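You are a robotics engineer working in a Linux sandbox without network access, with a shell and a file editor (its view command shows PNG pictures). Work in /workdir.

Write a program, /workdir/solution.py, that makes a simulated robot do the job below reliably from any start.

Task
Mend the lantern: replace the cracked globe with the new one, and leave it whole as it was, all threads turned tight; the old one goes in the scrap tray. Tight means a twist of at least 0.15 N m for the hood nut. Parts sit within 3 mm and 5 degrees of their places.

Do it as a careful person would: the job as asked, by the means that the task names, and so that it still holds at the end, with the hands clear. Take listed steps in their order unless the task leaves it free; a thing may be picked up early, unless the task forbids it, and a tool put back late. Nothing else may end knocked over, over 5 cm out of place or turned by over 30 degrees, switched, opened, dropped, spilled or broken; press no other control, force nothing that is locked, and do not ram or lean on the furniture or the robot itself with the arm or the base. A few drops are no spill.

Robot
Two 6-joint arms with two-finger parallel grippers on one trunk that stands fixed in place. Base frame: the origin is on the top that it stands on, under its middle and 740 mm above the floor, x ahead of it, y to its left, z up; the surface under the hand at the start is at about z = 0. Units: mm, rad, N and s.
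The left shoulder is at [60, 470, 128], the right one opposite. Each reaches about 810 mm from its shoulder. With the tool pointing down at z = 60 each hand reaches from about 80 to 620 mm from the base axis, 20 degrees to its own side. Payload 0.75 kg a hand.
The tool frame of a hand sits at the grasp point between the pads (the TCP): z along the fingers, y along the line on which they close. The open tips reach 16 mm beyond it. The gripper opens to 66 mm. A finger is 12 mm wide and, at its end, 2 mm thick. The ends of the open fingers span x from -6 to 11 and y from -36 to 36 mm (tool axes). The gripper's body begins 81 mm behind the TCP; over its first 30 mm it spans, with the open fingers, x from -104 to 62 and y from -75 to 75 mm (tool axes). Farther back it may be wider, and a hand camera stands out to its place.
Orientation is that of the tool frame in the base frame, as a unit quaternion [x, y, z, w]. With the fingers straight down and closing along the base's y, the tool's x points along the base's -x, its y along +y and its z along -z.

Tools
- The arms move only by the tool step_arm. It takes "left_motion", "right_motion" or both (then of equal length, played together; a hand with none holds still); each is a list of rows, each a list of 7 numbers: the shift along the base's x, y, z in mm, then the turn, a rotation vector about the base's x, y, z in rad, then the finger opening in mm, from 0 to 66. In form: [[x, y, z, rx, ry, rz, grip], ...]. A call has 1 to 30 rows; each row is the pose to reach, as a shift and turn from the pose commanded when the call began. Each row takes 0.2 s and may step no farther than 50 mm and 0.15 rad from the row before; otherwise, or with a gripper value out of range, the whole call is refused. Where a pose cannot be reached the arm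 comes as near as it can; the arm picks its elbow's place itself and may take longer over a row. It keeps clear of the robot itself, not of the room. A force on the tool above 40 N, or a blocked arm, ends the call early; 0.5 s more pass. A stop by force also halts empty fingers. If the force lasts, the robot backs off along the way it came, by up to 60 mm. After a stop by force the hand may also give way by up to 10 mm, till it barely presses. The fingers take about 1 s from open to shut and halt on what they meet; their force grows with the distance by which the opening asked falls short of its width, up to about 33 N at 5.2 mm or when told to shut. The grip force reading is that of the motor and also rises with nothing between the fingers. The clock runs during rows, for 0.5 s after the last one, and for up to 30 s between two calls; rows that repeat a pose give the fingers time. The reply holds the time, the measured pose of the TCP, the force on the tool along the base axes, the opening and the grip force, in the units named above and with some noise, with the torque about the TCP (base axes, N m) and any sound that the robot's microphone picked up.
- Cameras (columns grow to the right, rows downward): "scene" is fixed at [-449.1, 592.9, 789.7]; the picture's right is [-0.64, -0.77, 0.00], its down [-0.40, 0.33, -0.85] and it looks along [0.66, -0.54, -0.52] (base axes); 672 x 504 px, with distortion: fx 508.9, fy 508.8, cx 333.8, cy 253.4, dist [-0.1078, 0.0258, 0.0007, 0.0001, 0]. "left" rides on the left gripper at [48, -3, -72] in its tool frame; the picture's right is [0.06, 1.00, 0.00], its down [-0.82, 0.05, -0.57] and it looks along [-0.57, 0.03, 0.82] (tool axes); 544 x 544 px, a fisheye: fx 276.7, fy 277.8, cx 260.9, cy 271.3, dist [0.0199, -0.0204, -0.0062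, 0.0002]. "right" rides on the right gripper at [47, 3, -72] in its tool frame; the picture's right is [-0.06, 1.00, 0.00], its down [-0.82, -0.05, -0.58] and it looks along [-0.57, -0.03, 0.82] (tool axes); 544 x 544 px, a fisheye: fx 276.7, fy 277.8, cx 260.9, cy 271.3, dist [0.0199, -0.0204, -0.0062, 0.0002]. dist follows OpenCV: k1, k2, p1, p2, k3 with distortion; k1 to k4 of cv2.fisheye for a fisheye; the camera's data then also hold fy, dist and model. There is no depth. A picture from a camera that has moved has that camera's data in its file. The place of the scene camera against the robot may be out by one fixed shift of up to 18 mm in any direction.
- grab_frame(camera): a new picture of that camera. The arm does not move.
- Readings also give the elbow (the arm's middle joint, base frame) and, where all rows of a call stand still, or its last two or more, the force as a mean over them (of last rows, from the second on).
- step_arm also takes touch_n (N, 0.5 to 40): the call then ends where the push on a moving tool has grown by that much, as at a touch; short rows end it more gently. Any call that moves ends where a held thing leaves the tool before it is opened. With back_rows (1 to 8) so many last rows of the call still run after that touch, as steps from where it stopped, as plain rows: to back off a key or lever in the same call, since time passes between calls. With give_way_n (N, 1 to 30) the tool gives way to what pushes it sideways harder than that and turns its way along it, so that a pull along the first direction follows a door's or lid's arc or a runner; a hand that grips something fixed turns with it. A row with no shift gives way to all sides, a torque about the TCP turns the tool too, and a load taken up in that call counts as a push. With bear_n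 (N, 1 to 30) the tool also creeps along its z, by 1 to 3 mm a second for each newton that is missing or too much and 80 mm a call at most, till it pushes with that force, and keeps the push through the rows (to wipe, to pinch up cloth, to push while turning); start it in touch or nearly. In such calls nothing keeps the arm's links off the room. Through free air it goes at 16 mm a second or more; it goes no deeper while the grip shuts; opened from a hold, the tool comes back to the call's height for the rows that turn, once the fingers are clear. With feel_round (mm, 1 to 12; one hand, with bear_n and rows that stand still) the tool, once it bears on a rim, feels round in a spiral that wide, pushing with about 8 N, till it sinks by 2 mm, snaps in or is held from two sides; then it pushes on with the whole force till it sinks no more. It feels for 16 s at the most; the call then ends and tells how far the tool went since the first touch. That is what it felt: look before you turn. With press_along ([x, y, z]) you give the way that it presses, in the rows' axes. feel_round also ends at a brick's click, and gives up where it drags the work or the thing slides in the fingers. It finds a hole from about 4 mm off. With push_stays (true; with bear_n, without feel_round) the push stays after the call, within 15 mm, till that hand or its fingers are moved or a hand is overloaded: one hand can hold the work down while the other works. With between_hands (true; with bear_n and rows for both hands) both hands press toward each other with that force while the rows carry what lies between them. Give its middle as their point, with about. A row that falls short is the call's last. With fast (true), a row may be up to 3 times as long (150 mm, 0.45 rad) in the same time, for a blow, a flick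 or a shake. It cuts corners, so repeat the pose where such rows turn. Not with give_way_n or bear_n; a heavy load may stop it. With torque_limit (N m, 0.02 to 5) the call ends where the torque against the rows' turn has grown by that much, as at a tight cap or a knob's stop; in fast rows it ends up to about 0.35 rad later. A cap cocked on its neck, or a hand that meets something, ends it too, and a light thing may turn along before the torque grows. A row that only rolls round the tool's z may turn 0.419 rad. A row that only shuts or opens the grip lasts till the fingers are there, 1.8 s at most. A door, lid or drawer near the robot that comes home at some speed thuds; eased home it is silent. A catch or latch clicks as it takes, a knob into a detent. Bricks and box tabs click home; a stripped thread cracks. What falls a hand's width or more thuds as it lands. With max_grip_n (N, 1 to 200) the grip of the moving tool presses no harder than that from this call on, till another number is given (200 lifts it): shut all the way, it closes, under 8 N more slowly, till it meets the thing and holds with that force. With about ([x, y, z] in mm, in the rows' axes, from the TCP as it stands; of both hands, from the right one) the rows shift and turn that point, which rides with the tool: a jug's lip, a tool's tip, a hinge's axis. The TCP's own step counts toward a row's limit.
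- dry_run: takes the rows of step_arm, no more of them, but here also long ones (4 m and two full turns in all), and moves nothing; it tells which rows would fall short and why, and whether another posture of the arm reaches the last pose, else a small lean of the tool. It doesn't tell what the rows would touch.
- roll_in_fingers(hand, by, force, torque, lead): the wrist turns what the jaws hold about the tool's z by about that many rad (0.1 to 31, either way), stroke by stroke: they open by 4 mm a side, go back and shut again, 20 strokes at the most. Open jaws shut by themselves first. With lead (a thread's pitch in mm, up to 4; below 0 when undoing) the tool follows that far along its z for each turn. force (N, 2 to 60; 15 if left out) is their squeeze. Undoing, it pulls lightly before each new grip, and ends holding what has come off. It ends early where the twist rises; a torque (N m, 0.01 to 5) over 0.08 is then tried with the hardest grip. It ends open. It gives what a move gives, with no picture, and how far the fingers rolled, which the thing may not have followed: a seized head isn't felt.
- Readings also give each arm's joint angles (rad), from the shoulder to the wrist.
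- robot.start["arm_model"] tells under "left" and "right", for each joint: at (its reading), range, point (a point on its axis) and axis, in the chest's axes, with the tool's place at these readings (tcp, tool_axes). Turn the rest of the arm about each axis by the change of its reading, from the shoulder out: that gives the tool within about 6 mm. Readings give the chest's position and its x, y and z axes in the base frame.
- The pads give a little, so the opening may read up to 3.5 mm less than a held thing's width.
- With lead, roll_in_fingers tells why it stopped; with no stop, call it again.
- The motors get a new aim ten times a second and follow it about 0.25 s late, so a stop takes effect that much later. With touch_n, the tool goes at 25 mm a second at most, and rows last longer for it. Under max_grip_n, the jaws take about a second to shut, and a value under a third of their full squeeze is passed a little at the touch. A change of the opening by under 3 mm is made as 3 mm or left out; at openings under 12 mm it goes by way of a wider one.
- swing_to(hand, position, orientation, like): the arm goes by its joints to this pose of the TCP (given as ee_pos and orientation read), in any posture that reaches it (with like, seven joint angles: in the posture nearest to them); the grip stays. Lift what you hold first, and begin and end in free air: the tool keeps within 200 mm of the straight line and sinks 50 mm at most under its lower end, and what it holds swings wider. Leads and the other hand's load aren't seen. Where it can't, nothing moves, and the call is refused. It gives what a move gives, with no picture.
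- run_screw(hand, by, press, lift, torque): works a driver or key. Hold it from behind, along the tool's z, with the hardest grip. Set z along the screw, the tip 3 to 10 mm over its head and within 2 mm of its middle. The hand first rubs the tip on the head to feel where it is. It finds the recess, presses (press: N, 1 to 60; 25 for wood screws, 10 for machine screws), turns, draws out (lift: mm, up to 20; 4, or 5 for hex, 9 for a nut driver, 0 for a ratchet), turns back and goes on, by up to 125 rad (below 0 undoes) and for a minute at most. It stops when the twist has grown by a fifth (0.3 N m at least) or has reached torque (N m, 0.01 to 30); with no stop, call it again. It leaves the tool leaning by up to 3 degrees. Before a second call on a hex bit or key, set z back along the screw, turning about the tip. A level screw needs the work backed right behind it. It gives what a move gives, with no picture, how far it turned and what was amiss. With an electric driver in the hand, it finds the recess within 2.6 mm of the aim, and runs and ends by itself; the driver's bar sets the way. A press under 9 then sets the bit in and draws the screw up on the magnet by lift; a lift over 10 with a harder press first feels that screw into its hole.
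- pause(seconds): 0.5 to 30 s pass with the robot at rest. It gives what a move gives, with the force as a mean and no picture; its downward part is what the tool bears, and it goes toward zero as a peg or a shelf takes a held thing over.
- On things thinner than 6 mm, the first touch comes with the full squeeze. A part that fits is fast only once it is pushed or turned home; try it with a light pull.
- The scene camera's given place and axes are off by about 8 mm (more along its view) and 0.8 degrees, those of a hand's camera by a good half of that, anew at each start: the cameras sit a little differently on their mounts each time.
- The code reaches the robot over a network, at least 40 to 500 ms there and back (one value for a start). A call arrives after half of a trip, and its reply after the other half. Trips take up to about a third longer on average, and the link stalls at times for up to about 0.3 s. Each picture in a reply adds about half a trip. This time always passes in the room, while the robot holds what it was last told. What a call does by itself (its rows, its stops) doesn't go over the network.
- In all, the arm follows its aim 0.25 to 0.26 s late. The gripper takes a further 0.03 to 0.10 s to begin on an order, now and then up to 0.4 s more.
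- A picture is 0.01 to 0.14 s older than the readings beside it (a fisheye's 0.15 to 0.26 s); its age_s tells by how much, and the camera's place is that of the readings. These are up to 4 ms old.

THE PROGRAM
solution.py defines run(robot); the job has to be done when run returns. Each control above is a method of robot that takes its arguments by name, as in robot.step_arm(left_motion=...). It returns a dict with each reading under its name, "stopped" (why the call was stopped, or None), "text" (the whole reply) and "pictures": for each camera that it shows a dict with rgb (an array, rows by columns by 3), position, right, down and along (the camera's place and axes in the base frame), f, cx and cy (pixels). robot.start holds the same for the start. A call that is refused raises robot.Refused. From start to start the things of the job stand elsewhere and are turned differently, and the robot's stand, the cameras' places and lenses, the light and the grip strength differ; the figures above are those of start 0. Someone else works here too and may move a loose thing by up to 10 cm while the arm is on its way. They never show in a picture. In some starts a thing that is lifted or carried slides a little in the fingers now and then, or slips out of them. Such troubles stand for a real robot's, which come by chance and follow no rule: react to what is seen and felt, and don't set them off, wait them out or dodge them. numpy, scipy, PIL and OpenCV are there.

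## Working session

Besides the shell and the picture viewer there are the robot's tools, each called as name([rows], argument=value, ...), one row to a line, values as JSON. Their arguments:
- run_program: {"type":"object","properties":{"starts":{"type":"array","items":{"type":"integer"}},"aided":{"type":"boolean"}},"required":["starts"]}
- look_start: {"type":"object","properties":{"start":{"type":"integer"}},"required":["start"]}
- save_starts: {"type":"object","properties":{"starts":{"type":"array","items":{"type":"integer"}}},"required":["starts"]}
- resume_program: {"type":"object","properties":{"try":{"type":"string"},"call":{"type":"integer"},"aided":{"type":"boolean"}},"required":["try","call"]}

Start 0 reads:
time: 0.0
left_ee_pos: [301.3, 470.8, 363.1]
left_orientation: [0.0, 1.0, -0.001, -0.008]
left_ft_force: [0.8, 0.6, -0.5]
left_wrist_torque: [0.01, -0.01, -0.01]
left_finger_gap: 66.0
left_grasp_force: 0.0
left_joint angles: [-0.003, -0.281, 0.0, 1.403, 0.002, 2.037, -0.005]
left_elbow: [33.8, 469.9, 433.0]
right_ee_pos: [261.3, -327.9, 368.4]
right_orientation: [-0.001, 1.0, -0.004, -0.006]
right_ft_force: [-0.3, 0.1, -0.6]
right_wrist_torque: [-0.03, 0.04, -0.02]
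right_finger_gap: 66.0
right_grasp_force: 0.2
right_joint angles: [0.614, -0.257, 0.0, 1.361, 0.0, 2.053, 0.611]
right_elbow: [44.7, -481.2, 433.1]
chest position: [-0.2, -0.3, 128.2]
chest axes: [[1.0, -0.0004, 0.0], [0.0004, 1.0, 0.0], [0.0, 0.0, 1.0]]
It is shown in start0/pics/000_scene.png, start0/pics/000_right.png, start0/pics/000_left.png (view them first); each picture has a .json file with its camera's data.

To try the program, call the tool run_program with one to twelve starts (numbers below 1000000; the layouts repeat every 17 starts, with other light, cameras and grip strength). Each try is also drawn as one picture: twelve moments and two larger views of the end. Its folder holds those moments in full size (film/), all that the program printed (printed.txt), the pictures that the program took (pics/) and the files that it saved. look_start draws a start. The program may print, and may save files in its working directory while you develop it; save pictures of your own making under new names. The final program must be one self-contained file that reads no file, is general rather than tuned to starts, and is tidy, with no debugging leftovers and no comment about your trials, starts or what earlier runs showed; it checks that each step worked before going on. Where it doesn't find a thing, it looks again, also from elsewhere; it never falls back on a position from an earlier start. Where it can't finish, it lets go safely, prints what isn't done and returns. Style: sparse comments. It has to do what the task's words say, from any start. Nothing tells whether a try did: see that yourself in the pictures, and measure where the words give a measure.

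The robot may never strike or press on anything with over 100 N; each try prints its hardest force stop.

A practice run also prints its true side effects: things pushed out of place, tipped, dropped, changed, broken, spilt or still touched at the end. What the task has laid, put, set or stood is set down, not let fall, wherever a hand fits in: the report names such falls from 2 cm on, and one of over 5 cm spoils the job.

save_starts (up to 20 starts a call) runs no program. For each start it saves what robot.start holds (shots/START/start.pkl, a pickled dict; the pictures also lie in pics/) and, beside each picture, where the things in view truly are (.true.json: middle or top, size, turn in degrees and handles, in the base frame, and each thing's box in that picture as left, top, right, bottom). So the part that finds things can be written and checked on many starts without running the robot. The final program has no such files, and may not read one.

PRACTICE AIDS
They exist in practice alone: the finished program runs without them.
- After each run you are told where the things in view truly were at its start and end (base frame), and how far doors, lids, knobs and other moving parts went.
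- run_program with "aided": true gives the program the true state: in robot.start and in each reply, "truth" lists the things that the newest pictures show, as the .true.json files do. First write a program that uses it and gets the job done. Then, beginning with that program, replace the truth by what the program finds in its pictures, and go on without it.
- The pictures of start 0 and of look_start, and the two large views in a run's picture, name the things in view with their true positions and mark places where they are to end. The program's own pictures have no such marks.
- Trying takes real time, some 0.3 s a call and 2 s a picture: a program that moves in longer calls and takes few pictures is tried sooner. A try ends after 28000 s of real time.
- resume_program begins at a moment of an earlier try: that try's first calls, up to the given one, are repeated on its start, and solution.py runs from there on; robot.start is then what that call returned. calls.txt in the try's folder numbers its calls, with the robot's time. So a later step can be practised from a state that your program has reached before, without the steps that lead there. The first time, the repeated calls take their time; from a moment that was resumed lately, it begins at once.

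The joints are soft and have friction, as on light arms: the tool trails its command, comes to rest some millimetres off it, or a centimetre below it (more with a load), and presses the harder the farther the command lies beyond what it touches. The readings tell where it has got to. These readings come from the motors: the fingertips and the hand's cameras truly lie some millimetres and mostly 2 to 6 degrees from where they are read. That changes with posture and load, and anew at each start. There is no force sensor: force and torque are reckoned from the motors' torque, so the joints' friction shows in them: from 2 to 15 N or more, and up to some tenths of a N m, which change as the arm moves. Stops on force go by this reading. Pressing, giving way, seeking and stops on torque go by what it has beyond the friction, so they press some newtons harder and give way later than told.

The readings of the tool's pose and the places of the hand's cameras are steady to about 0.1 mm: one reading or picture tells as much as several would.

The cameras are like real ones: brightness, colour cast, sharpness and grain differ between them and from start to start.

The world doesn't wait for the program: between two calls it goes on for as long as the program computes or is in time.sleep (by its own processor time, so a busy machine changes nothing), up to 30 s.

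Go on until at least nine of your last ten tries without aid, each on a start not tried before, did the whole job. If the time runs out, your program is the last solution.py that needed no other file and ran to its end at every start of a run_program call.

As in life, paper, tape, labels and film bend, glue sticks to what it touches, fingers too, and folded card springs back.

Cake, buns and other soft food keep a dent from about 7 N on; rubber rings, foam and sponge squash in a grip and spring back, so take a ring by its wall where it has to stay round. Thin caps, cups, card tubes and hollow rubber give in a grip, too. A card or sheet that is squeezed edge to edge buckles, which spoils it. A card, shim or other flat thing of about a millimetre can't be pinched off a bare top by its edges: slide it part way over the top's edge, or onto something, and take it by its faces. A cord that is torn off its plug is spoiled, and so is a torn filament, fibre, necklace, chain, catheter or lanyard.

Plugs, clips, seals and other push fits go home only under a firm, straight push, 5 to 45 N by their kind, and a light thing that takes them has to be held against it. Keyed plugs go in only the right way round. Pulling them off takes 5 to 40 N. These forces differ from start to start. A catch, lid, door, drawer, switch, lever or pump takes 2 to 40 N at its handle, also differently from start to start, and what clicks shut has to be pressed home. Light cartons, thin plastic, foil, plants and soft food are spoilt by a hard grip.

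```bash
cd /workdir && ls -laR . | head -50 && cat start0/pics/*.json; nproc; free -g; python3 -c "import cv2, scipy, numpy; print(cv2.__version__, scipy.__version__, numpy.__version__)"; pip list 2>/dev/null
```

```text
.:
total 16
drwxr-xr-x  4 agent agent 4096 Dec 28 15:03 .
drwxr-xr-x 22 root  root  4096 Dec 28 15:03 ..
drwxr-xr-x  2 agent agent 4096 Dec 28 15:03 pics
drwxr-xr-x  3 agent agent 4096 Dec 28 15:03 start0

./pics:
total 8
drwxr-xr-x 2 agent agent 4096 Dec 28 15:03 .
drwxr-xr-x 4 agent agent 4096 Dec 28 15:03 ..

./start0:
total 12
drwxr-xr-x 3 agent agent 4096 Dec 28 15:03 .
drwxr-xr-x 4 agent agent 4096 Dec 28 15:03 ..
drwxr-xr-x 2 agent agent 4096 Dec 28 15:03 pics

./start0/pics:
total 1452
drwxr-xr-x 2 agent agent   4096 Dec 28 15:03 .
drwxr-xr-x 3 agent agent   4096 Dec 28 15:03 ..
-rw-r--r-- 1 agent agent    271 Jan  1  1970 000_left.json
-rw-r--r-- 1 agent agent 422757 Jan  1  1970 000_left.png
-rw-r--r-- 1 agent agent    274 Jan  1  1970 000_right.json
-rw-r--r-- 1 agent agent 471665 Jan  1  1970 000_right.png
-rw-r--r-- 1 agent agent    274 Jan  1  1970 000_scene.json
-rw-r--r-- 1 agent agent 563937 Jan  1  1970 000_scene.png
{"position": [254.7, 467.1, 436.2], "right": [-0.0589, 0.9982, 0.0003], "down": [0.8261, 0.0485, 0.5614], "along": [0.5604, 0.0333, -0.8276], "f": 276.7, "cx": 260.9, "cy": 271.3, "fy": 277.8, "dist": [0.0199, -0.0204, -0.0062, 0.0002], "model": "fisheye", "age_s": 0.19}{"position": [214.3, -323.9, 440.5], "right": [0.0572, 0.9983, -0.0078], "down": [0.8239, -0.0428, 0.5651], "along": [0.5637, -0.0387, -0.8251], "f": 276.7, "cx": 260.9, "cy": 271.3, "fy": 277.8, "dist": [0.0199, -0.0204, -0.0062, 0.0002], "model": "fisheye", "age_s": 0.18}{"position": [-449.1, 592.9, 789.7], "right": [-0.6368, -0.771, 0.0], "down": [-0.4016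, 0.3317, -0.8536], "along": [0.6581, -0.5436, -0.5209], "f": 508.9, "cx": 333.8, "cy": 253.4, "fy": 508.8, "dist": [-0.1078, 0.0258, 0.0007, 0.0001, 0], "model": "radial", "age_s": 0.113}2
               total        used        free      shared  buff/cache   available
Mem:               3           0           3           0           0           3
Swap:              0           0           0
4.12.0 1.16.1 2.3.5
```

View /workdir/start0/pics/000_scene.png

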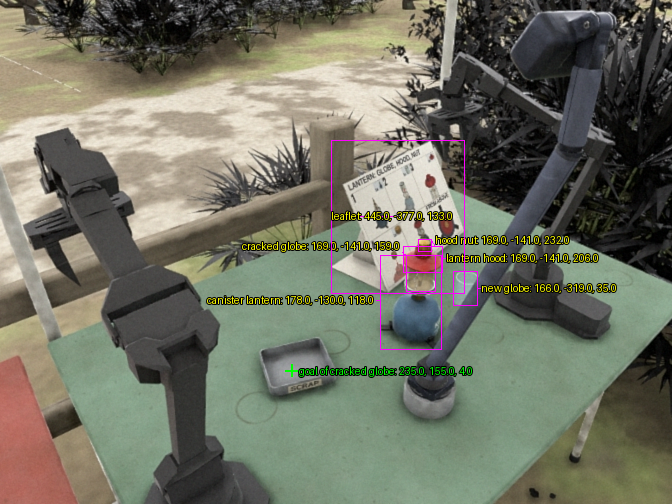

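View /workdir/start0/pics/000_right.png

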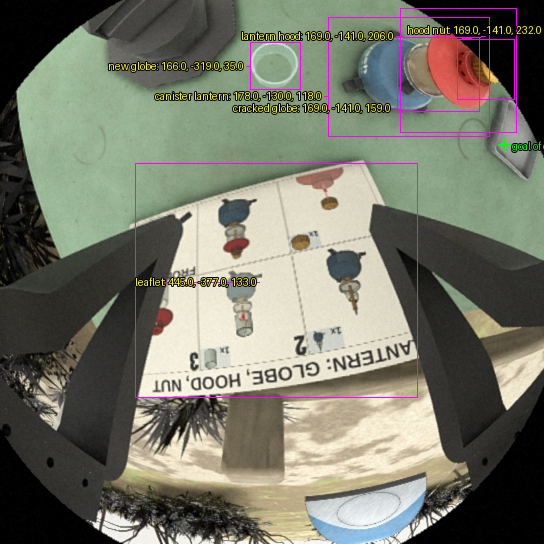

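View /workdir/start0/pics/000_left.png

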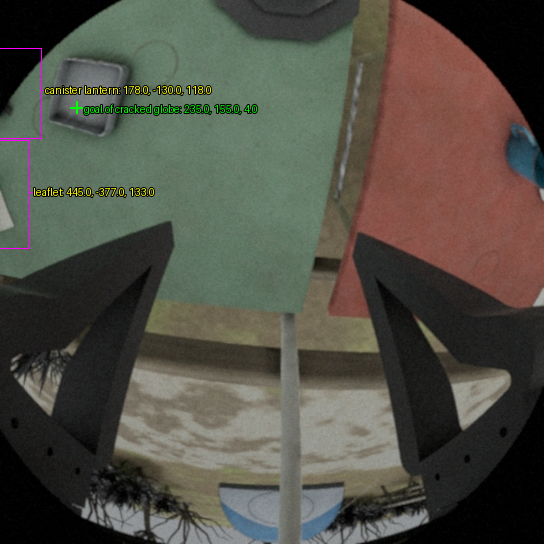

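save_starts(starts=[0,1,2,3,4,5,6,7,8,9,10,11,12,13,14,15,16])

```text
shots/0: start.pkl, pics/000_scene.true.json, pics/000_right.true.json, pics/000_left.true.json
shots/1: start.pkl, pics/000_scene.true.json, pics/000_right.true.json, pics/000_left.true.json
shots/2: start.pkl, pics/000_scene.true.json, pics/000_right.true.json, pics/000_left.true.json
shots/3: start.pkl, pics/000_scene.true.json, pics/000_right.true.json, pics/000_left.true.json
shots/4: start.pkl, pics/000_scene.true.json, pics/000_right.true.json, pics/000_left.true.json
shots/5: start.pkl, pics/000_scene.true.json, pics/000_right.true.json, pics/000_left.true.json
shots/6: start.pkl, pics/000_scene.true.json, pics/000_right.true.json, pics/000_left.true.json
shots/7: start.pkl, pics/000_scene.true.json, pics/000_right.true.json, pics/000_left.true.json
shots/8: start.pkl, pics/000_scene.true.json, pics/000_right.true.json, pics/000_left.true.json
shots/9: start.pkl, pics/000_scene.true.json, pics/000_right.true.json, pics/000_left.true.json
shots/10: start.pkl, pics/000_scene.true.json, pics/000_right.true.json, pics/000_left.true.json
shots/11: start.pkl, pics/000_scene.true.json, pics/000_right.true.json, pics/000_left.true.json
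shots/12: start.pkl, pics/000_scene.true.json, pics/000_right.true.json, pics/000_left.true.json
shots/13: start.pkl, pics/000_scene.true.json, pics/000_right.true.json, pics/000_left.true.json
shots/14: start.pkl, pics/000_scene.true.json, pics/000_right.true.json, pics/000_left.true.json
shots/15: start.pkl, pics/000_scene.true.json, pics/000_right.true.json, pics/000_left.true.json
shots/16: start.pkl, pics/000_scene.true.json, pics/000_right.true.json, pics/000_left.true.json
```

```bash
cd /workdir; ls -R shots/0; cat shots/0/pics/000_scene.true.json; echo; python3 -c "
import pickle
d=pickle.load(open('shots/0/start.pkl','rb'))
for k,v in d.items():
    if k=='pictures':
        for c,p in v.items(): print(c,{a:(b if a!='rgb' else b.shape) for a,b in p.items()})
    else: print(k,repr(v))
"
```

```text
shots/0:
pics
start.pkl

shots/0/pics:
000_left.json
000_left.png
000_left.true.json
000_right.json
000_right.png
000_right.true.json
000_scene.json
000_scene.png
000_scene.true.json
{"time_s": 0.0, "things": [{"name": "canister lantern", "centre": [178.0, -130.0, 118.0], "size": [151.0, 136.0, 236.0], "yaw": -40.0, "tilt": 0, "foot_top_z": [0.0, 236.0], "box": [380, 255, 441, 349]}, {"name": "new globe", "centre": [166.0, -319.0, 35.0], "size": [58.0, 58.0, 70.0], "yaw": 104.0, "tilt": 0, "foot_top_z": [0.0, 70.0], "box": [453, 271, 477, 305]}, {"name": "lantern hood", "centre": [169.0, -141.0, 206.0], "size": [84.0, 84.0, 32.0], "yaw": -40.0, "tilt": 0, "foot_top_z": [190.0, 222.0], "box": [403, 246, 442, 272]}, {"name": "hood nut", "centre": [169.0, -141.0, 232.0], "size": [25.0, 24.0, 20.0], "yaw": -40.0, "tilt": 0, "foot_top_z": [222.0, 242.0], "box": [418, 239, 431, 251]}, {"name": "cracked globe", "centre": [169.0, -141.0, 159.0], "size": [58.0, 58.0, 70.0],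 "yaw": -40.0, "tilt": 0, "foot_top_z": [124.0, 194.0], "box": [406, 255, 435, 291]}, {"name": "scrap tray", "top": [235.0, 155.0, 4.0], "size": [128.0, 108.0], "yaw": -110.0}, {"name": "leaflet", "centre": [445.0, -377.0, 133.0], "size": [420.0, 193.0, 265.0], "yaw": -79.0, "tilt": 0, "foot_top_z": [0.0, 265.0], "box": [331, 140, 464, 293]}]}
stopped None
text 'time: 0.0\nleft_ee_pos: [301.3, 470.8, 363.1]\nleft_orientation: [0.0, 1.0, -0.001, -0.008]\nleft_ft_force: [0.8, 0.6, -0.5]\nleft_wrist_torque: [0.01, -0.01, -0.01]\nleft_finger_gap: 66.0\nleft_grasp_force: 0.0\nleft_joint angles: [-0.003, -0.281, 0.0, 1.403, 0.002, 2.037, -0.005]\nleft_elbow: [33.8, 469.9, 433.0]\nright_ee_pos: [261.3, -327.9, 368.4]\nright_orientation: [-0.001, 1.0, -0.004, -0.006]\nright_ft_force: [-0.3, 0.1, -0.6]\nright_wrist_torque: [-0.03, 0.04, -0.02]\nright_finger_gap: 66.0\nright_grasp_force: 0.2\nright_joint angles: [0.614, -0.257, 0.0, 1.361, 0.0, 2.053, 0.611]\nright_elbow: [44.7, -481.2, 433.1]\nchest position: [-0.2, -0.3, 128.2]\nchest axes: [[1.0, -0.0004, 0.0], [0.0004, 1.0, 0.0], [0.0, 0.0, 1.0]]'
time 0.0
left_ee_pos [301.3, 470.8, 363.1]
left_orientation [0.0, 1.0, -0.001, -0.008]
left_ft_force [0.8, 0.6, -0.5]
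left_wrist_torque [0.01, -0.01, -0.01]
left_finger_gap 66.0
left_grasp_force 0.0
left_joint angles [-0.003, -0.281, 0.0, 1.403, 0.002, 2.037, -0.005]
left_elbow [33.8, 469.9, 433.0]
right_ee_pos [261.3, -327.9, 368.4]
right_orientation [-0.001, 1.0, -0.004, -0.006]
right_ft_force [-0.3, 0.1, -0.6]
right_wrist_torque [-0.03, 0.04, -0.02]
right_finger_gap 66.0
right_grasp_force 0.2
right_joint angles [0.614, -0.257, 0.0, 1.361, 0.0, 2.053, 0.611]
right_elbow [44.7, -481.2, 433.1]
chest position [-0.2, -0.3, 128.2]
chest axes [[1.0, -0.0004, 0.0], [0.0004, 1.0, 0.0], [0.0, 0.0, 1.0]]
scene {'position': array([-449.1,  592.9,  789.7]), 'right': array([-0.6368, -0.771 ,  0.    ]), 'down': array([-0.4016,  0.3317, -0.8536]), 'along': array([ 0.6581, -0.5436, -0.5209]), 'f': 508.9, 'cx': 333.8, 'cy': 253.4, 'fy': 508.8, 'dist': array([-1.078e-01,  2.580e-02,  7.000e-04,  1.000e-04,  0.000e+00]), 'model': 'radial', 'age_s': 0.113, 'rgb': (504, 672, 3)}
right {'position': array([ 214.3, -323.9,  440.5]), 'right': array([ 0.0572,  0.9983, -0.0078]), 'down': array([ 0.8239, -0.0428,  0.5651]), 'along': array([ 0.5637, -0.0387, -0.8251]), 'f': 276.7, 'cx': 260.9, 'cy': 271.3, 'fy': 277.8, 'dist': array([ 0.0199, -0.0204, -0.0062,  0.0002]), 'model': 'fisheye', 'age_s': 0.18, 'rgb': (544, 544, 3)}
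left {'position': array([254.7, 467.1, 436.2]), 'right': array([-5.890e-02,  9.982e-01,  3.000e-04]), 'down': array([0.8261, 0.0485, 0.5614]), 'along': array([ 0.5604,  0.0333, -0.8276]), 'f': 276.7, 'cx': 260.9, 'cy': 271.3, 'fy': 277.8, 'dist': array([ 0.0199, -0.0204, -0.0062,  0.0002]), 'model': 'fisheye', 'age_s': 0.19, 'rgb': (544, 544, 3)}
arm_model {'left': {'at': [-0.00419, -0.28117, 0.00017, 1.40359, 0.0014, 2.0361, -0.00436], 'range': [[-3.05433, 3.05433], [-1.81514, 1.22173], [0.0, 0.0], [0.03491, 3.10669], [-3.05433, 3.05433], [-1.8326, 2.19911], [-3.05433, 3.05433]], 'point': [[60.0, 470.0, -48.0], [60.0, 470.0, 0.0], [60.0, 470.0, 0.0], [33.9, 469.9, 304.8], [214.2, 470.7, 391.5], [304.3, 471.0, 434.8], [302.5, 470.9, 330.1]], 'axis': [[0.0, 0.0, -1.0], [-0.0042, 1.0, 0.0], [0.0, 0.0, 0.0], [-0.0042, 1.0, 0.0], [-0.9011, -0.0038, -0.4335], [-0.0036, 1.0, -0.0012], [0.0169, 0.0013, 0.9999]], 'slides': [False, False, False, False, False, False, False], 'tcp': [301.0, 470.8, 235.1], 'tool_axes': [[-0.9999, 0.0, 0.0161], [0.0, 1.0, -0.0013], [-0.0161, -0.0013, -0.9999]]}, 'right': {'at': [0.61488, -0.25639, 0.0, 1.36118, 0.00087, 2.05198, 0.61139], 'range': [[-3.05433, 3.05433], [-1.81514, 1.22173], [0.0, 0.0], [0.03491, 3.10669], [-3.05433, 3.05433], [-1.8326, 2.19911], [-3.05433, 3.05433]], 'point': [[60.0, -470.0, -48.0], [60.0, -470.0, 0.0], [60.0, -470.0, 0.0], [44.9, -480.7, 305.3], [190.9, -377.6, 395.2], [263.8, -326.1, 440.1], [262.5, -326.9, 335.4]], 'axis': [[0.0, 0.0, 1.0], [-0.5768, 0.8169, 0.0], [0.0, 0.0, 0.0], [-0.5768, 0.8169, 0.0], [0.7297, 0.5153, 0.4494], [-0.5771, 0.8167, 0.0007], [-0.0127, -0.0081, -0.9999]], 'slides': [False, False, False, False, False, False, False], 'tcp': [261.4, -327.7, 240.4], 'tool_axes': [[-0.9999, -0.003, 0.012],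 [-0.0031, 1.0, -0.0081], [-0.0119, -0.0081, -0.9999]]}}
```

```bash
cd /workdir && python3 -c "
import json,pickle
for s in range(17):
    print('---',s)
    d=pickle.load(open(f'shots/{s}/start.pkl','rb'))
    print(d['left_ee_pos'],d['right_ee_pos'],d['pictures']['scene']['position'],d['pictures']['scene']['f'],d['pictures']['scene']['rgb'].shape)
    seen={}
    for c in ['scene','left','right']:
        t=json.load(open(f'shots/{s}/pics/000_{c}.true.json'))
        L=t if isinstance(t,list) else t.get('things',t)
        for o in L:
            seen.setdefault(o['name'],{k:v for k,v in o.items() if k not in('box','name')})
    for k,v in seen.items(): print('  ',k,v)
"
```

```text
--- 0
[301.3, 470.8, 363.1] [261.3, -327.9, 368.4] [-449.1  592.9  789.7] 508.9 (504, 672, 3)
   canister lantern {'centre': [178.0, -130.0, 118.0], 'size': [151.0, 136.0, 236.0], 'yaw': -40.0, 'tilt': 0, 'foot_top_z': [0.0, 236.0]}
   new globe {'centre': [166.0, -319.0, 35.0], 'size': [58.0, 58.0, 70.0], 'yaw': 104.0, 'tilt': 0, 'foot_top_z': [0.0, 70.0]}
   lantern hood {'centre': [169.0, -141.0, 206.0], 'size': [84.0, 84.0, 32.0], 'yaw': -40.0, 'tilt': 0, 'foot_top_z': [190.0, 222.0]}
   hood nut {'centre': [169.0, -141.0, 232.0], 'size': [25.0, 24.0, 20.0], 'yaw': -40.0, 'tilt': 0, 'foot_top_z': [222.0, 242.0]}
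   cracked globe {'centre': [169.0, -141.0, 159.0], 'size': [58.0, 58.0, 70.0], 'yaw': -40.0, 'tilt': 0, 'foot_top_z': [124.0, 194.0]}
   scrap tray {'top': [235.0, 155.0, 4.0], 'size': [128.0, 108.0], 'yaw': -110.0}
   leaflet {'centre': [445.0, -377.0, 133.0], 'size': [420.0, 193.0, 265.0], 'yaw': -79.0, 'tilt': 0, 'foot_top_z': [0.0, 265.0]}
--- 1
[300.8, 469.2, 361.3] [302.3, -184.8, 366.5] [-786.9 1012.6  457.8] 610.2 (504, 672, 3)
   canister lantern {'centre': [266.0, -38.0, 118.0], 'size': [151.0, 136.0, 236.0], 'yaw': -66.0, 'tilt': 0, 'foot_top_z': [0.0, 236.0]}
   new globe {'centre': [60.0, -262.0, 35.0], 'size': [58.0, 58.0, 70.0], 'yaw': -72.0, 'tilt': 0, 'foot_top_z': [0.0, 70.0]}
   lantern hood {'centre': [253.0, -44.0, 206.0], 'size': [84.0, 84.0, 32.0], 'yaw': -66.0, 'tilt': 0, 'foot_top_z': [190.0, 222.0]}
   hood nut {'centre': [253.0, -44.0, 232.0], 'size': [25.0, 24.0, 20.0], 'yaw': -66.0, 'tilt': 0, 'foot_top_z': [222.0, 242.0]}
   cracked globe {'centre': [253.0, -44.0, 159.0], 'size': [58.0, 58.0, 70.0], 'yaw': -66.0, 'tilt': 0, 'foot_top_z': [124.0, 194.0]}
   scrap tray {'top': [206.0, 161.0, 4.0], 'size': [128.0, 108.0], 'yaw': -93.0}
   leaflet {'centre': [419.0, -385.0, 133.0], 'size': [420.0, 193.0, 265.0], 'yaw': -82.0, 'tilt': 0, 'foot_top_z': [0.0, 265.0]}
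--- 2
[301.2, 470.8, 362.8] [263.5, -326.0, 367.8] [-128.  -575.4 1092.8] 610.2 (504, 672, 3)
   canister lantern {'centre': [280.0, -172.0, 118.0], 'size': [151.0, 136.0, 236.0], 'yaw': -122.0, 'tilt': 0, 'foot_top_z': [0.0, 236.0]}
   new globe {'centre': [351.0, -337.0, 35.0], 'size': [58.0, 58.0, 70.0], 'yaw': -78.0, 'tilt': 0, 'foot_top_z': [0.0, 70.0]}
   lantern hood {'centre': [268.0, -164.0, 206.0], 'size': [84.0, 84.0, 32.0], 'yaw': -122.0, 'tilt': 0, 'foot_top_z': [190.0, 222.0]}
   hood nut {'centre': [268.0, -164.0, 232.0], 'size': [25.0, 24.0, 20.0], 'yaw': -122.0, 'tilt': 0, 'foot_top_z': [222.0, 242.0]}
   cracked globe {'centre': [268.0, -164.0, 159.0], 'size': [58.0, 58.0, 70.0], 'yaw': -122.0, 'tilt': 0, 'foot_top_z': [124.0, 194.0]}
   scrap tray {'top': [279.0, 31.0, 4.0], 'size': [128.0, 108.0], 'yaw': -112.0}
   leaflet {'centre': [539.0, -449.0, 133.0], 'size': [420.0, 193.0, 265.0], 'yaw': -83.0, 'tilt': 0, 'foot_top_z': [0.0, 265.0]}
--- 3
[301.1, 470.8, 360.8] [256.6, -133.1, 366.9] [-641.   552.9 1147.2] 610.2 (504, 672, 3)
   canister lantern {'centre': [298.0, -46.0, 118.0], 'size': [151.0, 136.0, 236.0], 'yaw': -130.0, 'tilt': 0, 'foot_top_z': [0.0, 236.0]}
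   new globe {'centre': [354.0, -288.0, 35.0], 'size': [58.0, 58.0, 70.0], 'yaw': -108.0, 'tilt': 0, 'foot_top_z': [0.0, 70.0]}
   lantern hood {'centre': [288.0, -37.0, 206.0], 'size': [84.0, 84.0, 32.0], 'yaw': -130.0, 'tilt': 0, 'foot_top_z': [190.0, 222.0]}
   hood nut {'centre': [288.0, -37.0, 232.0], 'size': [25.0, 24.0, 20.0], 'yaw': -130.0, 'tilt': 0, 'foot_top_z': [222.0, 242.0]}
   cracked globe {'centre': [288.0, -37.0, 159.0], 'size': [58.0, 58.0, 70.0], 'yaw': -130.0, 'tilt': 0, 'foot_top_z': [124.0, 194.0]}
   scrap tray {'top': [229.0, 198.0, 4.0], 'size': [128.0, 108.0], 'yaw': -95.0}
--- 4
[259.4, 130.3, 365.6] [300.0, -470.1, 324.0] [-200.2 -575.8  838.2] 605.8 (504, 672, 3)
   canister lantern {'centre': [315.0, 18.0, 118.0], 'size': [151.0, 136.0, 236.0], 'yaw': -177.0, 'tilt': 0, 'foot_top_z': [0.0, 236.0]}
   new globe {'centre': [328.0, -231.0, 35.0], 'size': [58.0, 58.0, 70.0], 'yaw': -55.0, 'tilt': 0, 'foot_top_z': [0.0, 70.0]}
   lantern hood {'centre': [314.0, 32.0, 206.0], 'size': [84.0, 84.0, 32.0], 'yaw': -177.0, 'tilt': 0, 'foot_top_z': [190.0, 222.0]}
   hood nut {'centre': [314.0, 32.0, 232.0], 'size': [25.0, 24.0, 20.0], 'yaw': -177.0, 'tilt': 0, 'foot_top_z': [222.0, 242.0]}
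   cracked globe {'centre': [314.0, 32.0, 159.0], 'size': [58.0, 58.0, 70.0], 'yaw': -177.0, 'tilt': 0, 'foot_top_z': [124.0, 194.0]}
   scrap tray {'top': [466.0, 257.0, 4.0], 'size': [128.0, 108.0], 'yaw': -77.0}
--- 5
[301.3, 469.6, 363.5] [268.3, -361.2, 368.6] [-317.2  428.1 1100.3] 610.2 (504, 672, 3)
   canister lantern {'centre': [256.0, -134.0, 118.0], 'size': [151.0, 136.0, 236.0], 'yaw': -68.0, 'tilt': 0, 'foot_top_z': [0.0, 236.0]}
   new globe {'centre': [82.0, -221.0, 35.0], 'size': [58.0, 58.0, 70.0], 'yaw': -15.0, 'tilt': 0, 'foot_top_z': [0.0, 70.0]}
   lantern hood {'centre': [243.0, -139.0, 206.0], 'size': [84.0, 84.0, 32.0], 'yaw': -68.0, 'tilt': 0, 'foot_top_z': [190.0, 222.0]}
   hood nut {'centre': [243.0, -139.0, 232.0], 'size': [25.0, 24.0, 20.0], 'yaw': -68.0, 'tilt': 0, 'foot_top_z': [222.0, 242.0]}
   cracked globe {'centre': [243.0, -139.0, 159.0], 'size': [58.0, 58.0, 70.0], 'yaw': -68.0, 'tilt': 0, 'foot_top_z': [124.0, 194.0]}
   scrap tray {'top': [287.0, 79.0, 4.0], 'size': [128.0, 108.0], 'yaw': -122.0}
   leaflet {'centre': [463.0, -509.0, 133.0], 'size': [420.0, 193.0, 265.0], 'yaw': -93.0, 'tilt': 0, 'foot_top_z': [0.0, 265.0]}
--- 6
[300.9, 469.1, 363.1] [275.5, -315.4, 367.9] [ 828.1 -940.2  457.3] 606.7 (504, 672, 3)
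   canister lantern {'centre': [252.0, -222.0, 118.0], 'size': [151.0, 136.0, 236.0], 'yaw': -108.0, 'tilt': 0, 'foot_top_z': [0.0, 236.0]}
   new globe {'centre': [469.0, -336.0, 35.0], 'size': [58.0, 58.0, 70.0], 'yaw': 136.0, 'tilt': 0, 'foot_top_z': [0.0, 70.0]}
   lantern hood {'centre': [238.0, -218.0, 206.0], 'size': [84.0, 84.0, 32.0], 'yaw': -108.0, 'tilt': 0, 'foot_top_z': [190.0, 222.0]}
   hood nut {'centre': [238.0, -218.0, 232.0], 'size': [25.0, 24.0, 20.0], 'yaw': -108.0, 'tilt': 0, 'foot_top_z': [222.0, 242.0]}
   cracked globe {'centre': [238.0, -218.0, 159.0], 'size': [58.0, 58.0, 70.0], 'yaw': -108.0, 'tilt': 0, 'foot_top_z': [124.0, 194.0]}
   scrap tray {'top': [216.0, 54.0, 4.0], 'size': [128.0, 108.0], 'yaw': -13.0}
--- 7
[300.1, 469.1, 324.1] [250.1, -336.6, 389.6] [-685.  1028.2  530.3] 610.2 (504, 672, 3)
   canister lantern {'centre': [163.0, -158.0, 118.0], 'size': [151.0, 136.0, 236.0], 'yaw': -119.0, 'tilt': 0, 'foot_top_z': [0.0, 236.0]}
   new globe {'centre': [203.0, -362.0, 35.0], 'size': [58.0, 58.0, 70.0], 'yaw': 167.0, 'tilt': 0, 'foot_top_z': [0.0, 70.0]}
   lantern hood {'centre': [151.0, -151.0, 206.0], 'size': [84.0, 84.0, 32.0], 'yaw': -119.0, 'tilt': 0, 'foot_top_z': [190.0, 222.0]}
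   hood nut {'centre': [151.0, -151.0, 232.0], 'size': [25.0, 24.0, 20.0], 'yaw': -119.0, 'tilt': 0, 'foot_top_z': [222.0, 242.0]}
   cracked globe {'centre': [151.0, -151.0, 159.0], 'size': [58.0, 58.0, 70.0], 'yaw': -119.0, 'tilt': 0, 'foot_top_z': [124.0, 194.0]}
   scrap tray {'top': [167.0, 92.0, 4.0], 'size': [128.0, 108.0], 'yaw': -56.0}
   leaflet {'centre': [419.0, -326.0, 133.0], 'size': [420.0, 193.0, 265.0], 'yaw': -81.0, 'tilt': 0, 'foot_top_z': [0.0, 265.0]}
--- 8
[301.0, 470.1, 363.6] [269.0, -321.3, 368.2] [-425.6  802.8 1165.3] 610.2 (504, 672, 3)
   canister lantern {'centre': [183.0, -183.0, 118.0], 'size': [151.0, 136.0, 236.0], 'yaw': -142.0, 'tilt': 0, 'foot_top_z': [0.0, 236.0]}
   new globe {'centre': [154.0, -340.0, 35.0], 'size': [58.0, 58.0, 70.0], 'yaw': -6.0, 'tilt': 0, 'foot_top_z': [0.0, 70.0]}
   lantern hood {'centre': [174.0, -172.0, 206.0], 'size': [84.0, 84.0, 32.0], 'yaw': -142.0, 'tilt': 0, 'foot_top_z': [190.0, 222.0]}
   hood nut {'centre': [174.0, -172.0, 232.0], 'size': [25.0, 24.0, 20.0], 'yaw': -142.0, 'tilt': 0, 'foot_top_z': [222.0, 242.0]}
   cracked globe {'centre': [174.0, -172.0, 159.0], 'size': [58.0, 58.0, 70.0], 'yaw': -142.0, 'tilt': 0, 'foot_top_z': [124.0, 194.0]}
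   scrap tray {'top': [188.0, 28.0, 4.0], 'size': [128.0, 108.0], 'yaw': -85.0}
   leaflet {'centre': [523.0, -407.0, 133.0], 'size': [420.0, 193.0, 265.0], 'yaw': -96.0, 'tilt': 0, 'foot_top_z': [0.0, 265.0]}
--- 9
[300.3, 469.3, 323.9] [288.4, -303.7, 390.9] [-391.5  919.8 1087.5] 610.2 (504, 672, 3)
   canister lantern {'centre': [167.0, -98.0, 118.0], 'size': [151.0, 136.0, 236.0], 'yaw': -115.0, 'tilt': 0, 'foot_top_z': [0.0, 236.0]}
   new globe {'centre': [314.0, -153.0, 35.0], 'size': [58.0, 58.0, 70.0], 'yaw': 97.0, 'tilt': 0, 'foot_top_z': [0.0, 70.0]}
   lantern hood {'centre': [154.0, -92.0, 206.0], 'size': [84.0, 84.0, 32.0], 'yaw': -115.0, 'tilt': 0, 'foot_top_z': [190.0, 222.0]}
   hood nut {'centre': [154.0, -92.0, 232.0], 'size': [25.0, 24.0, 20.0], 'yaw': -115.0, 'tilt': 0, 'foot_top_z': [222.0, 242.0]}
   cracked globe {'centre': [154.0, -92.0, 159.0], 'size': [58.0, 58.0, 70.0], 'yaw': -115.0, 'tilt': 0, 'foot_top_z': [124.0, 194.0]}
   scrap tray {'top': [282.0, 87.0, 4.0], 'size': [128.0, 108.0], 'yaw': -90.0}
   leaflet {'centre': [519.0, -393.0, 133.0], 'size': [420.0, 193.0, 265.0], 'yaw': -88.0, 'tilt': 0, 'foot_top_z': [0.0, 265.0]}
--- 10
[300.4, 469.6, 323.7] [300.1, -469.9, 324.0] [-566.  -866.4 1103. ] 610.2 (504, 672, 3)
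   canister lantern {'centre': [225.0, -18.0, 118.0], 'size': [151.0, 136.0, 236.0], 'yaw': -40.0, 'tilt': 0, 'foot_top_z': [0.0, 236.0]}
   new globe {'centre': [101.0, -208.0, 35.0], 'size': [58.0, 58.0, 70.0], 'yaw': 32.0, 'tilt': 0, 'foot_top_z': [0.0, 70.0]}
   lantern hood {'centre': [216.0, -29.0, 206.0], 'size': [84.0, 84.0, 32.0], 'yaw': -40.0, 'tilt': 0, 'foot_top_z': [190.0, 222.0]}
   hood nut {'centre': [216.0, -29.0, 232.0], 'size': [25.0, 24.0, 20.0], 'yaw': -40.0, 'tilt': 0, 'foot_top_z': [222.0, 242.0]}
   cracked globe {'centre': [216.0, -29.0, 159.0], 'size': [58.0, 58.0, 70.0], 'yaw': -40.0, 'tilt': 0, 'foot_top_z': [124.0, 194.0]}
   scrap tray {'top': [296.0, 207.0, 4.0], 'size': [128.0, 108.0], 'yaw': -70.0}
   leaflet {'centre': [449.0, -378.0, 133.0], 'size': [420.0, 193.0, 265.0], 'yaw': -89.0, 'tilt': 0, 'foot_top_z': [0.0, 265.0]}
--- 11
[300.8, 469.6, 362.8] [255.2, -332.4, 368.1] [-768.5   -3.6 1060.3] 610.2 (504, 672, 3)
   canister lantern {'centre': [227.0, -193.0, 118.0], 'size': [151.0, 136.0, 236.0], 'yaw': -13.0, 'tilt': 0, 'foot_top_z': [0.0, 236.0]}
   new globe {'centre': [393.0, -391.0, 35.0], 'size': [58.0, 58.0, 70.0], 'yaw': 31.0, 'tilt': 0, 'foot_top_z': [0.0, 70.0]}
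   lantern hood {'centre': [224.0, -206.0, 206.0], 'size': [84.0, 84.0, 32.0], 'yaw': -13.0, 'tilt': 0, 'foot_top_z': [190.0, 222.0]}
   hood nut {'centre': [224.0, -206.0, 232.0], 'size': [25.0, 24.0, 20.0], 'yaw': -13.0, 'tilt': 0, 'foot_top_z': [222.0, 242.0]}
   cracked globe {'centre': [224.0, -206.0, 159.0], 'size': [58.0, 58.0, 70.0], 'yaw': -13.0, 'tilt': 0, 'foot_top_z': [124.0, 194.0]}
   scrap tray {'top': [158.0, 69.0, 4.0], 'size': [128.0, 108.0], 'yaw': -14.0}
   leaflet {'centre': [519.0, -138.0, 133.0], 'size': [420.0, 193.0, 265.0], 'yaw': -49.0, 'tilt': 0, 'foot_top_z': [0.0, 265.0]}
--- 12
[301.0, 469.4, 360.3] [284.4, -210.7, 366.7] [-441.   716.4 1187.1] 610.2 (504, 672, 3)
   canister lantern {'centre': [260.0, -66.0, 118.0], 'size': [151.0, 136.0, 236.0], 'yaw': -137.0, 'tilt': 0, 'foot_top_z': [0.0, 236.0]}
   new globe {'centre': [308.0, -259.0, 35.0], 'size': [58.0, 58.0, 70.0], 'yaw': -139.0, 'tilt': 0, 'foot_top_z': [0.0, 70.0]}
   lantern hood {'centre': [251.0, -55.0, 206.0], 'size': [84.0, 84.0, 32.0], 'yaw': -137.0, 'tilt': 0, 'foot_top_z': [190.0, 222.0]}
   hood nut {'centre': [251.0, -55.0, 232.0], 'size': [25.0, 24.0, 20.0], 'yaw': -137.0, 'tilt': 0, 'foot_top_z': [222.0, 242.0]}
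   cracked globe {'centre': [251.0, -55.0, 159.0], 'size': [58.0, 58.0, 70.0], 'yaw': -137.0, 'tilt': 0, 'foot_top_z': [124.0, 194.0]}
   scrap tray {'top': [255.0, 149.0, 4.0], 'size': [128.0, 108.0], 'yaw': -95.0}
   leaflet {'centre': [498.0, -394.0, 133.0], 'size': [420.0, 193.0, 265.0], 'yaw': -89.0, 'tilt': 0, 'foot_top_z': [0.0, 265.0]}
--- 13
[301.3, 471.1, 363.3] [290.0, -302.3, 367.7] [-374.6 -671.9 1350.7] 610.2 (504, 672, 3)
   canister lantern {'centre': [185.0, -61.0, 118.0], 'size': [151.0, 136.0, 236.0], 'yaw': -134.0, 'tilt': 0, 'foot_top_z': [0.0, 236.0]}
   new globe {'centre': [146.0, -309.0, 35.0], 'size': [58.0, 58.0, 70.0], 'yaw': -135.0, 'tilt': 0, 'foot_top_z': [0.0, 70.0]}
   lantern hood {'centre': [174.0, -51.0, 206.0], 'size': [84.0, 84.0, 32.0], 'yaw': -134.0, 'tilt': 0, 'foot_top_z': [190.0, 222.0]}
   hood nut {'centre': [174.0, -51.0, 232.0], 'size': [25.0, 24.0, 20.0], 'yaw': -134.0, 'tilt': 0, 'foot_top_z': [222.0, 242.0]}
   cracked globe {'centre': [174.0, -51.0, 159.0], 'size': [58.0, 58.0, 70.0], 'yaw': -134.0, 'tilt': 0, 'foot_top_z': [124.0, 194.0]}
   scrap tray {'top': [184.0, 169.0, 4.0], 'size': [128.0, 108.0], 'yaw': -124.0}
   leaflet {'centre': [431.0, -435.0, 133.0], 'size': [420.0, 193.0, 265.0], 'yaw': -101.0, 'tilt': 0, 'foot_top_z': [0.0, 265.0]}
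--- 14
[300.5, 469.2, 324.4] [300.3, -470.4, 324.4] [-496.4 -877.6 1181.6] 610.2 (504, 672, 3)
   canister lantern {'centre': [229.0, -32.0, 118.0], 'size': [151.0, 136.0, 236.0], 'yaw': -163.0, 'tilt': 0, 'foot_top_z': [0.0, 236.0]}
   new globe {'centre': [35.0, -173.0, 35.0], 'size': [58.0, 58.0, 70.0], 'yaw': -24.0, 'tilt': 0, 'foot_top_z': [0.0, 70.0]}
   lantern hood {'centre': [225.0, -18.0, 206.0], 'size': [84.0, 84.0, 32.0], 'yaw': -163.0, 'tilt': 0, 'foot_top_z': [190.0, 222.0]}
   hood nut {'centre': [225.0, -18.0, 232.0], 'size': [25.0, 24.0, 20.0], 'yaw': -163.0, 'tilt': 0, 'foot_top_z': [222.0, 242.0]}
   cracked globe {'centre': [225.0, -18.0, 159.0], 'size': [58.0, 58.0, 70.0], 'yaw': -163.0, 'tilt': 0, 'foot_top_z': [124.0, 194.0]}
   scrap tray {'top': [263.0, 187.0, 4.0], 'size': [128.0, 108.0], 'yaw': -53.0}
   leaflet {'centre': [410.0, -389.0, 133.0], 'size': [420.0, 193.0, 265.0], 'yaw': -91.0, 'tilt': 0, 'foot_top_z': [0.0, 265.0]}
--- 15
[300.8, 468.6, 362.6] [259.3, -328.9, 368.4] [-646.2  537.4 1221.7] 610.2 (504, 672, 3)
   canister lantern {'centre': [281.0, -140.0, 118.0], 'size': [151.0, 136.0, 236.0], 'yaw': -87.0, 'tilt': 0, 'foot_top_z': [0.0, 236.0]}
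   new globe {'centre': [203.0, -285.0, 35.0], 'size': [58.0, 58.0, 70.0], 'yaw': -75.0, 'tilt': 0, 'foot_top_z': [0.0, 70.0]}
   lantern hood {'centre': [267.0, -140.0, 206.0], 'size': [84.0, 84.0, 32.0], 'yaw': -87.0, 'tilt': 0, 'foot_top_z': [190.0, 222.0]}
   hood nut {'centre': [267.0, -140.0, 232.0], 'size': [25.0, 24.0, 20.0], 'yaw': -87.0, 'tilt': 0, 'foot_top_z': [222.0, 242.0]}
   cracked globe {'centre': [267.0, -140.0, 159.0], 'size': [58.0, 58.0, 70.0], 'yaw': -87.0, 'tilt': 0, 'foot_top_z': [124.0, 194.0]}
   scrap tray {'top': [277.0, 100.0, 4.0], 'size': [128.0, 108.0], 'yaw': -69.0}
   leaflet {'centre': [451.0, -486.0, 133.0], 'size': [420.0, 193.0, 265.0], 'yaw': -85.0, 'tilt': 0, 'foot_top_z': [0.0, 265.0]}
--- 16
[300.8, 469.0, 361.6] [298.6, -294.2, 367.4] [-1479.2  -396.1   610.7] 610.2 (504, 672, 3)
   canister lantern {'centre': [242.0, -62.0, 118.0], 'size': [151.0, 136.0, 236.0], 'yaw': -80.0, 'tilt': 0, 'foot_top_z': [0.0, 236.0]}
   new globe {'centre': [101.0, -285.0, 35.0], 'size': [58.0, 58.0, 70.0], 'yaw': 8.0, 'tilt': 0, 'foot_top_z': [0.0, 70.0]}
   lantern hood {'centre': [228.0, -64.0, 206.0], 'size': [84.0, 84.0, 32.0], 'yaw': -80.0, 'tilt': 0, 'foot_top_z': [190.0, 222.0]}
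   hood nut {'centre': [228.0, -64.0, 232.0], 'size': [25.0, 24.0, 20.0], 'yaw': -80.0, 'tilt': 0, 'foot_top_z': [222.0, 242.0]}
   cracked globe {'centre': [228.0, -64.0, 159.0], 'size': [58.0, 58.0, 70.0], 'yaw': -80.0, 'tilt': 0, 'foot_top_z': [124.0, 194.0]}
   scrap tray {'top': [115.0, 149.0, 4.0], 'size': [128.0, 108.0], 'yaw': -50.0}
   leaflet {'centre': [592.0, -211.0, 133.0], 'size': [420.0, 193.0, 265.0], 'yaw': -32.0, 'tilt': 0, 'foot_top_z': [0.0, 265.0]}
```

```bash
cd /workdir && mkdir -p dev view && cat > dev/mont.py <<'EOF'
import sys,cv2,numpy as np
def mont(ims,cols,out,size=None,labels=None):
    if size: ims=[cv2.resize(i,size,interpolation=cv2.INTER_AREA if size[0]<i.shape[1] else cv2.INTER_CUBIC) for i in ims]
    ims=[i.copy() for i in ims]
    if labels:
        for i,l in zip(ims,labels):
            cv2.putText(i,str(l),(4,16),0,0.55,(0,0,0),3);cv2.putText(i,str(l),(4,16),0,0.55,(0,255,255),1)
    while len(ims)%cols: ims.append(np.zeros_like(ims[0]))
    cv2.imwrite(out,np.vstack([np.hstack(ims[i:i+cols]) for i in range(0,len(ims),cols)]))
EOF
python3 -c "
import sys; sys.path.insert(0,'dev')
from mont import *
import pickle
def L(s,c):
    return pickle.load(open(f'shots/{s}/start.pkl','rb'))['pictures'][c]['rgb'][:,:,::-1].copy()
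mont([L(s,'scene') for s in range(0,9)],3,'view/a.png',labels=range(0,9))
mont([L(s,'scene') for s in range(9,17)],3,'view/b.png',labels=range(9,17))
mont([L(s,'right') for s in range(0,12)],4,'view/c.png',size=(480,480),labels=range(0,12))
"
```

```text
(no output)
```

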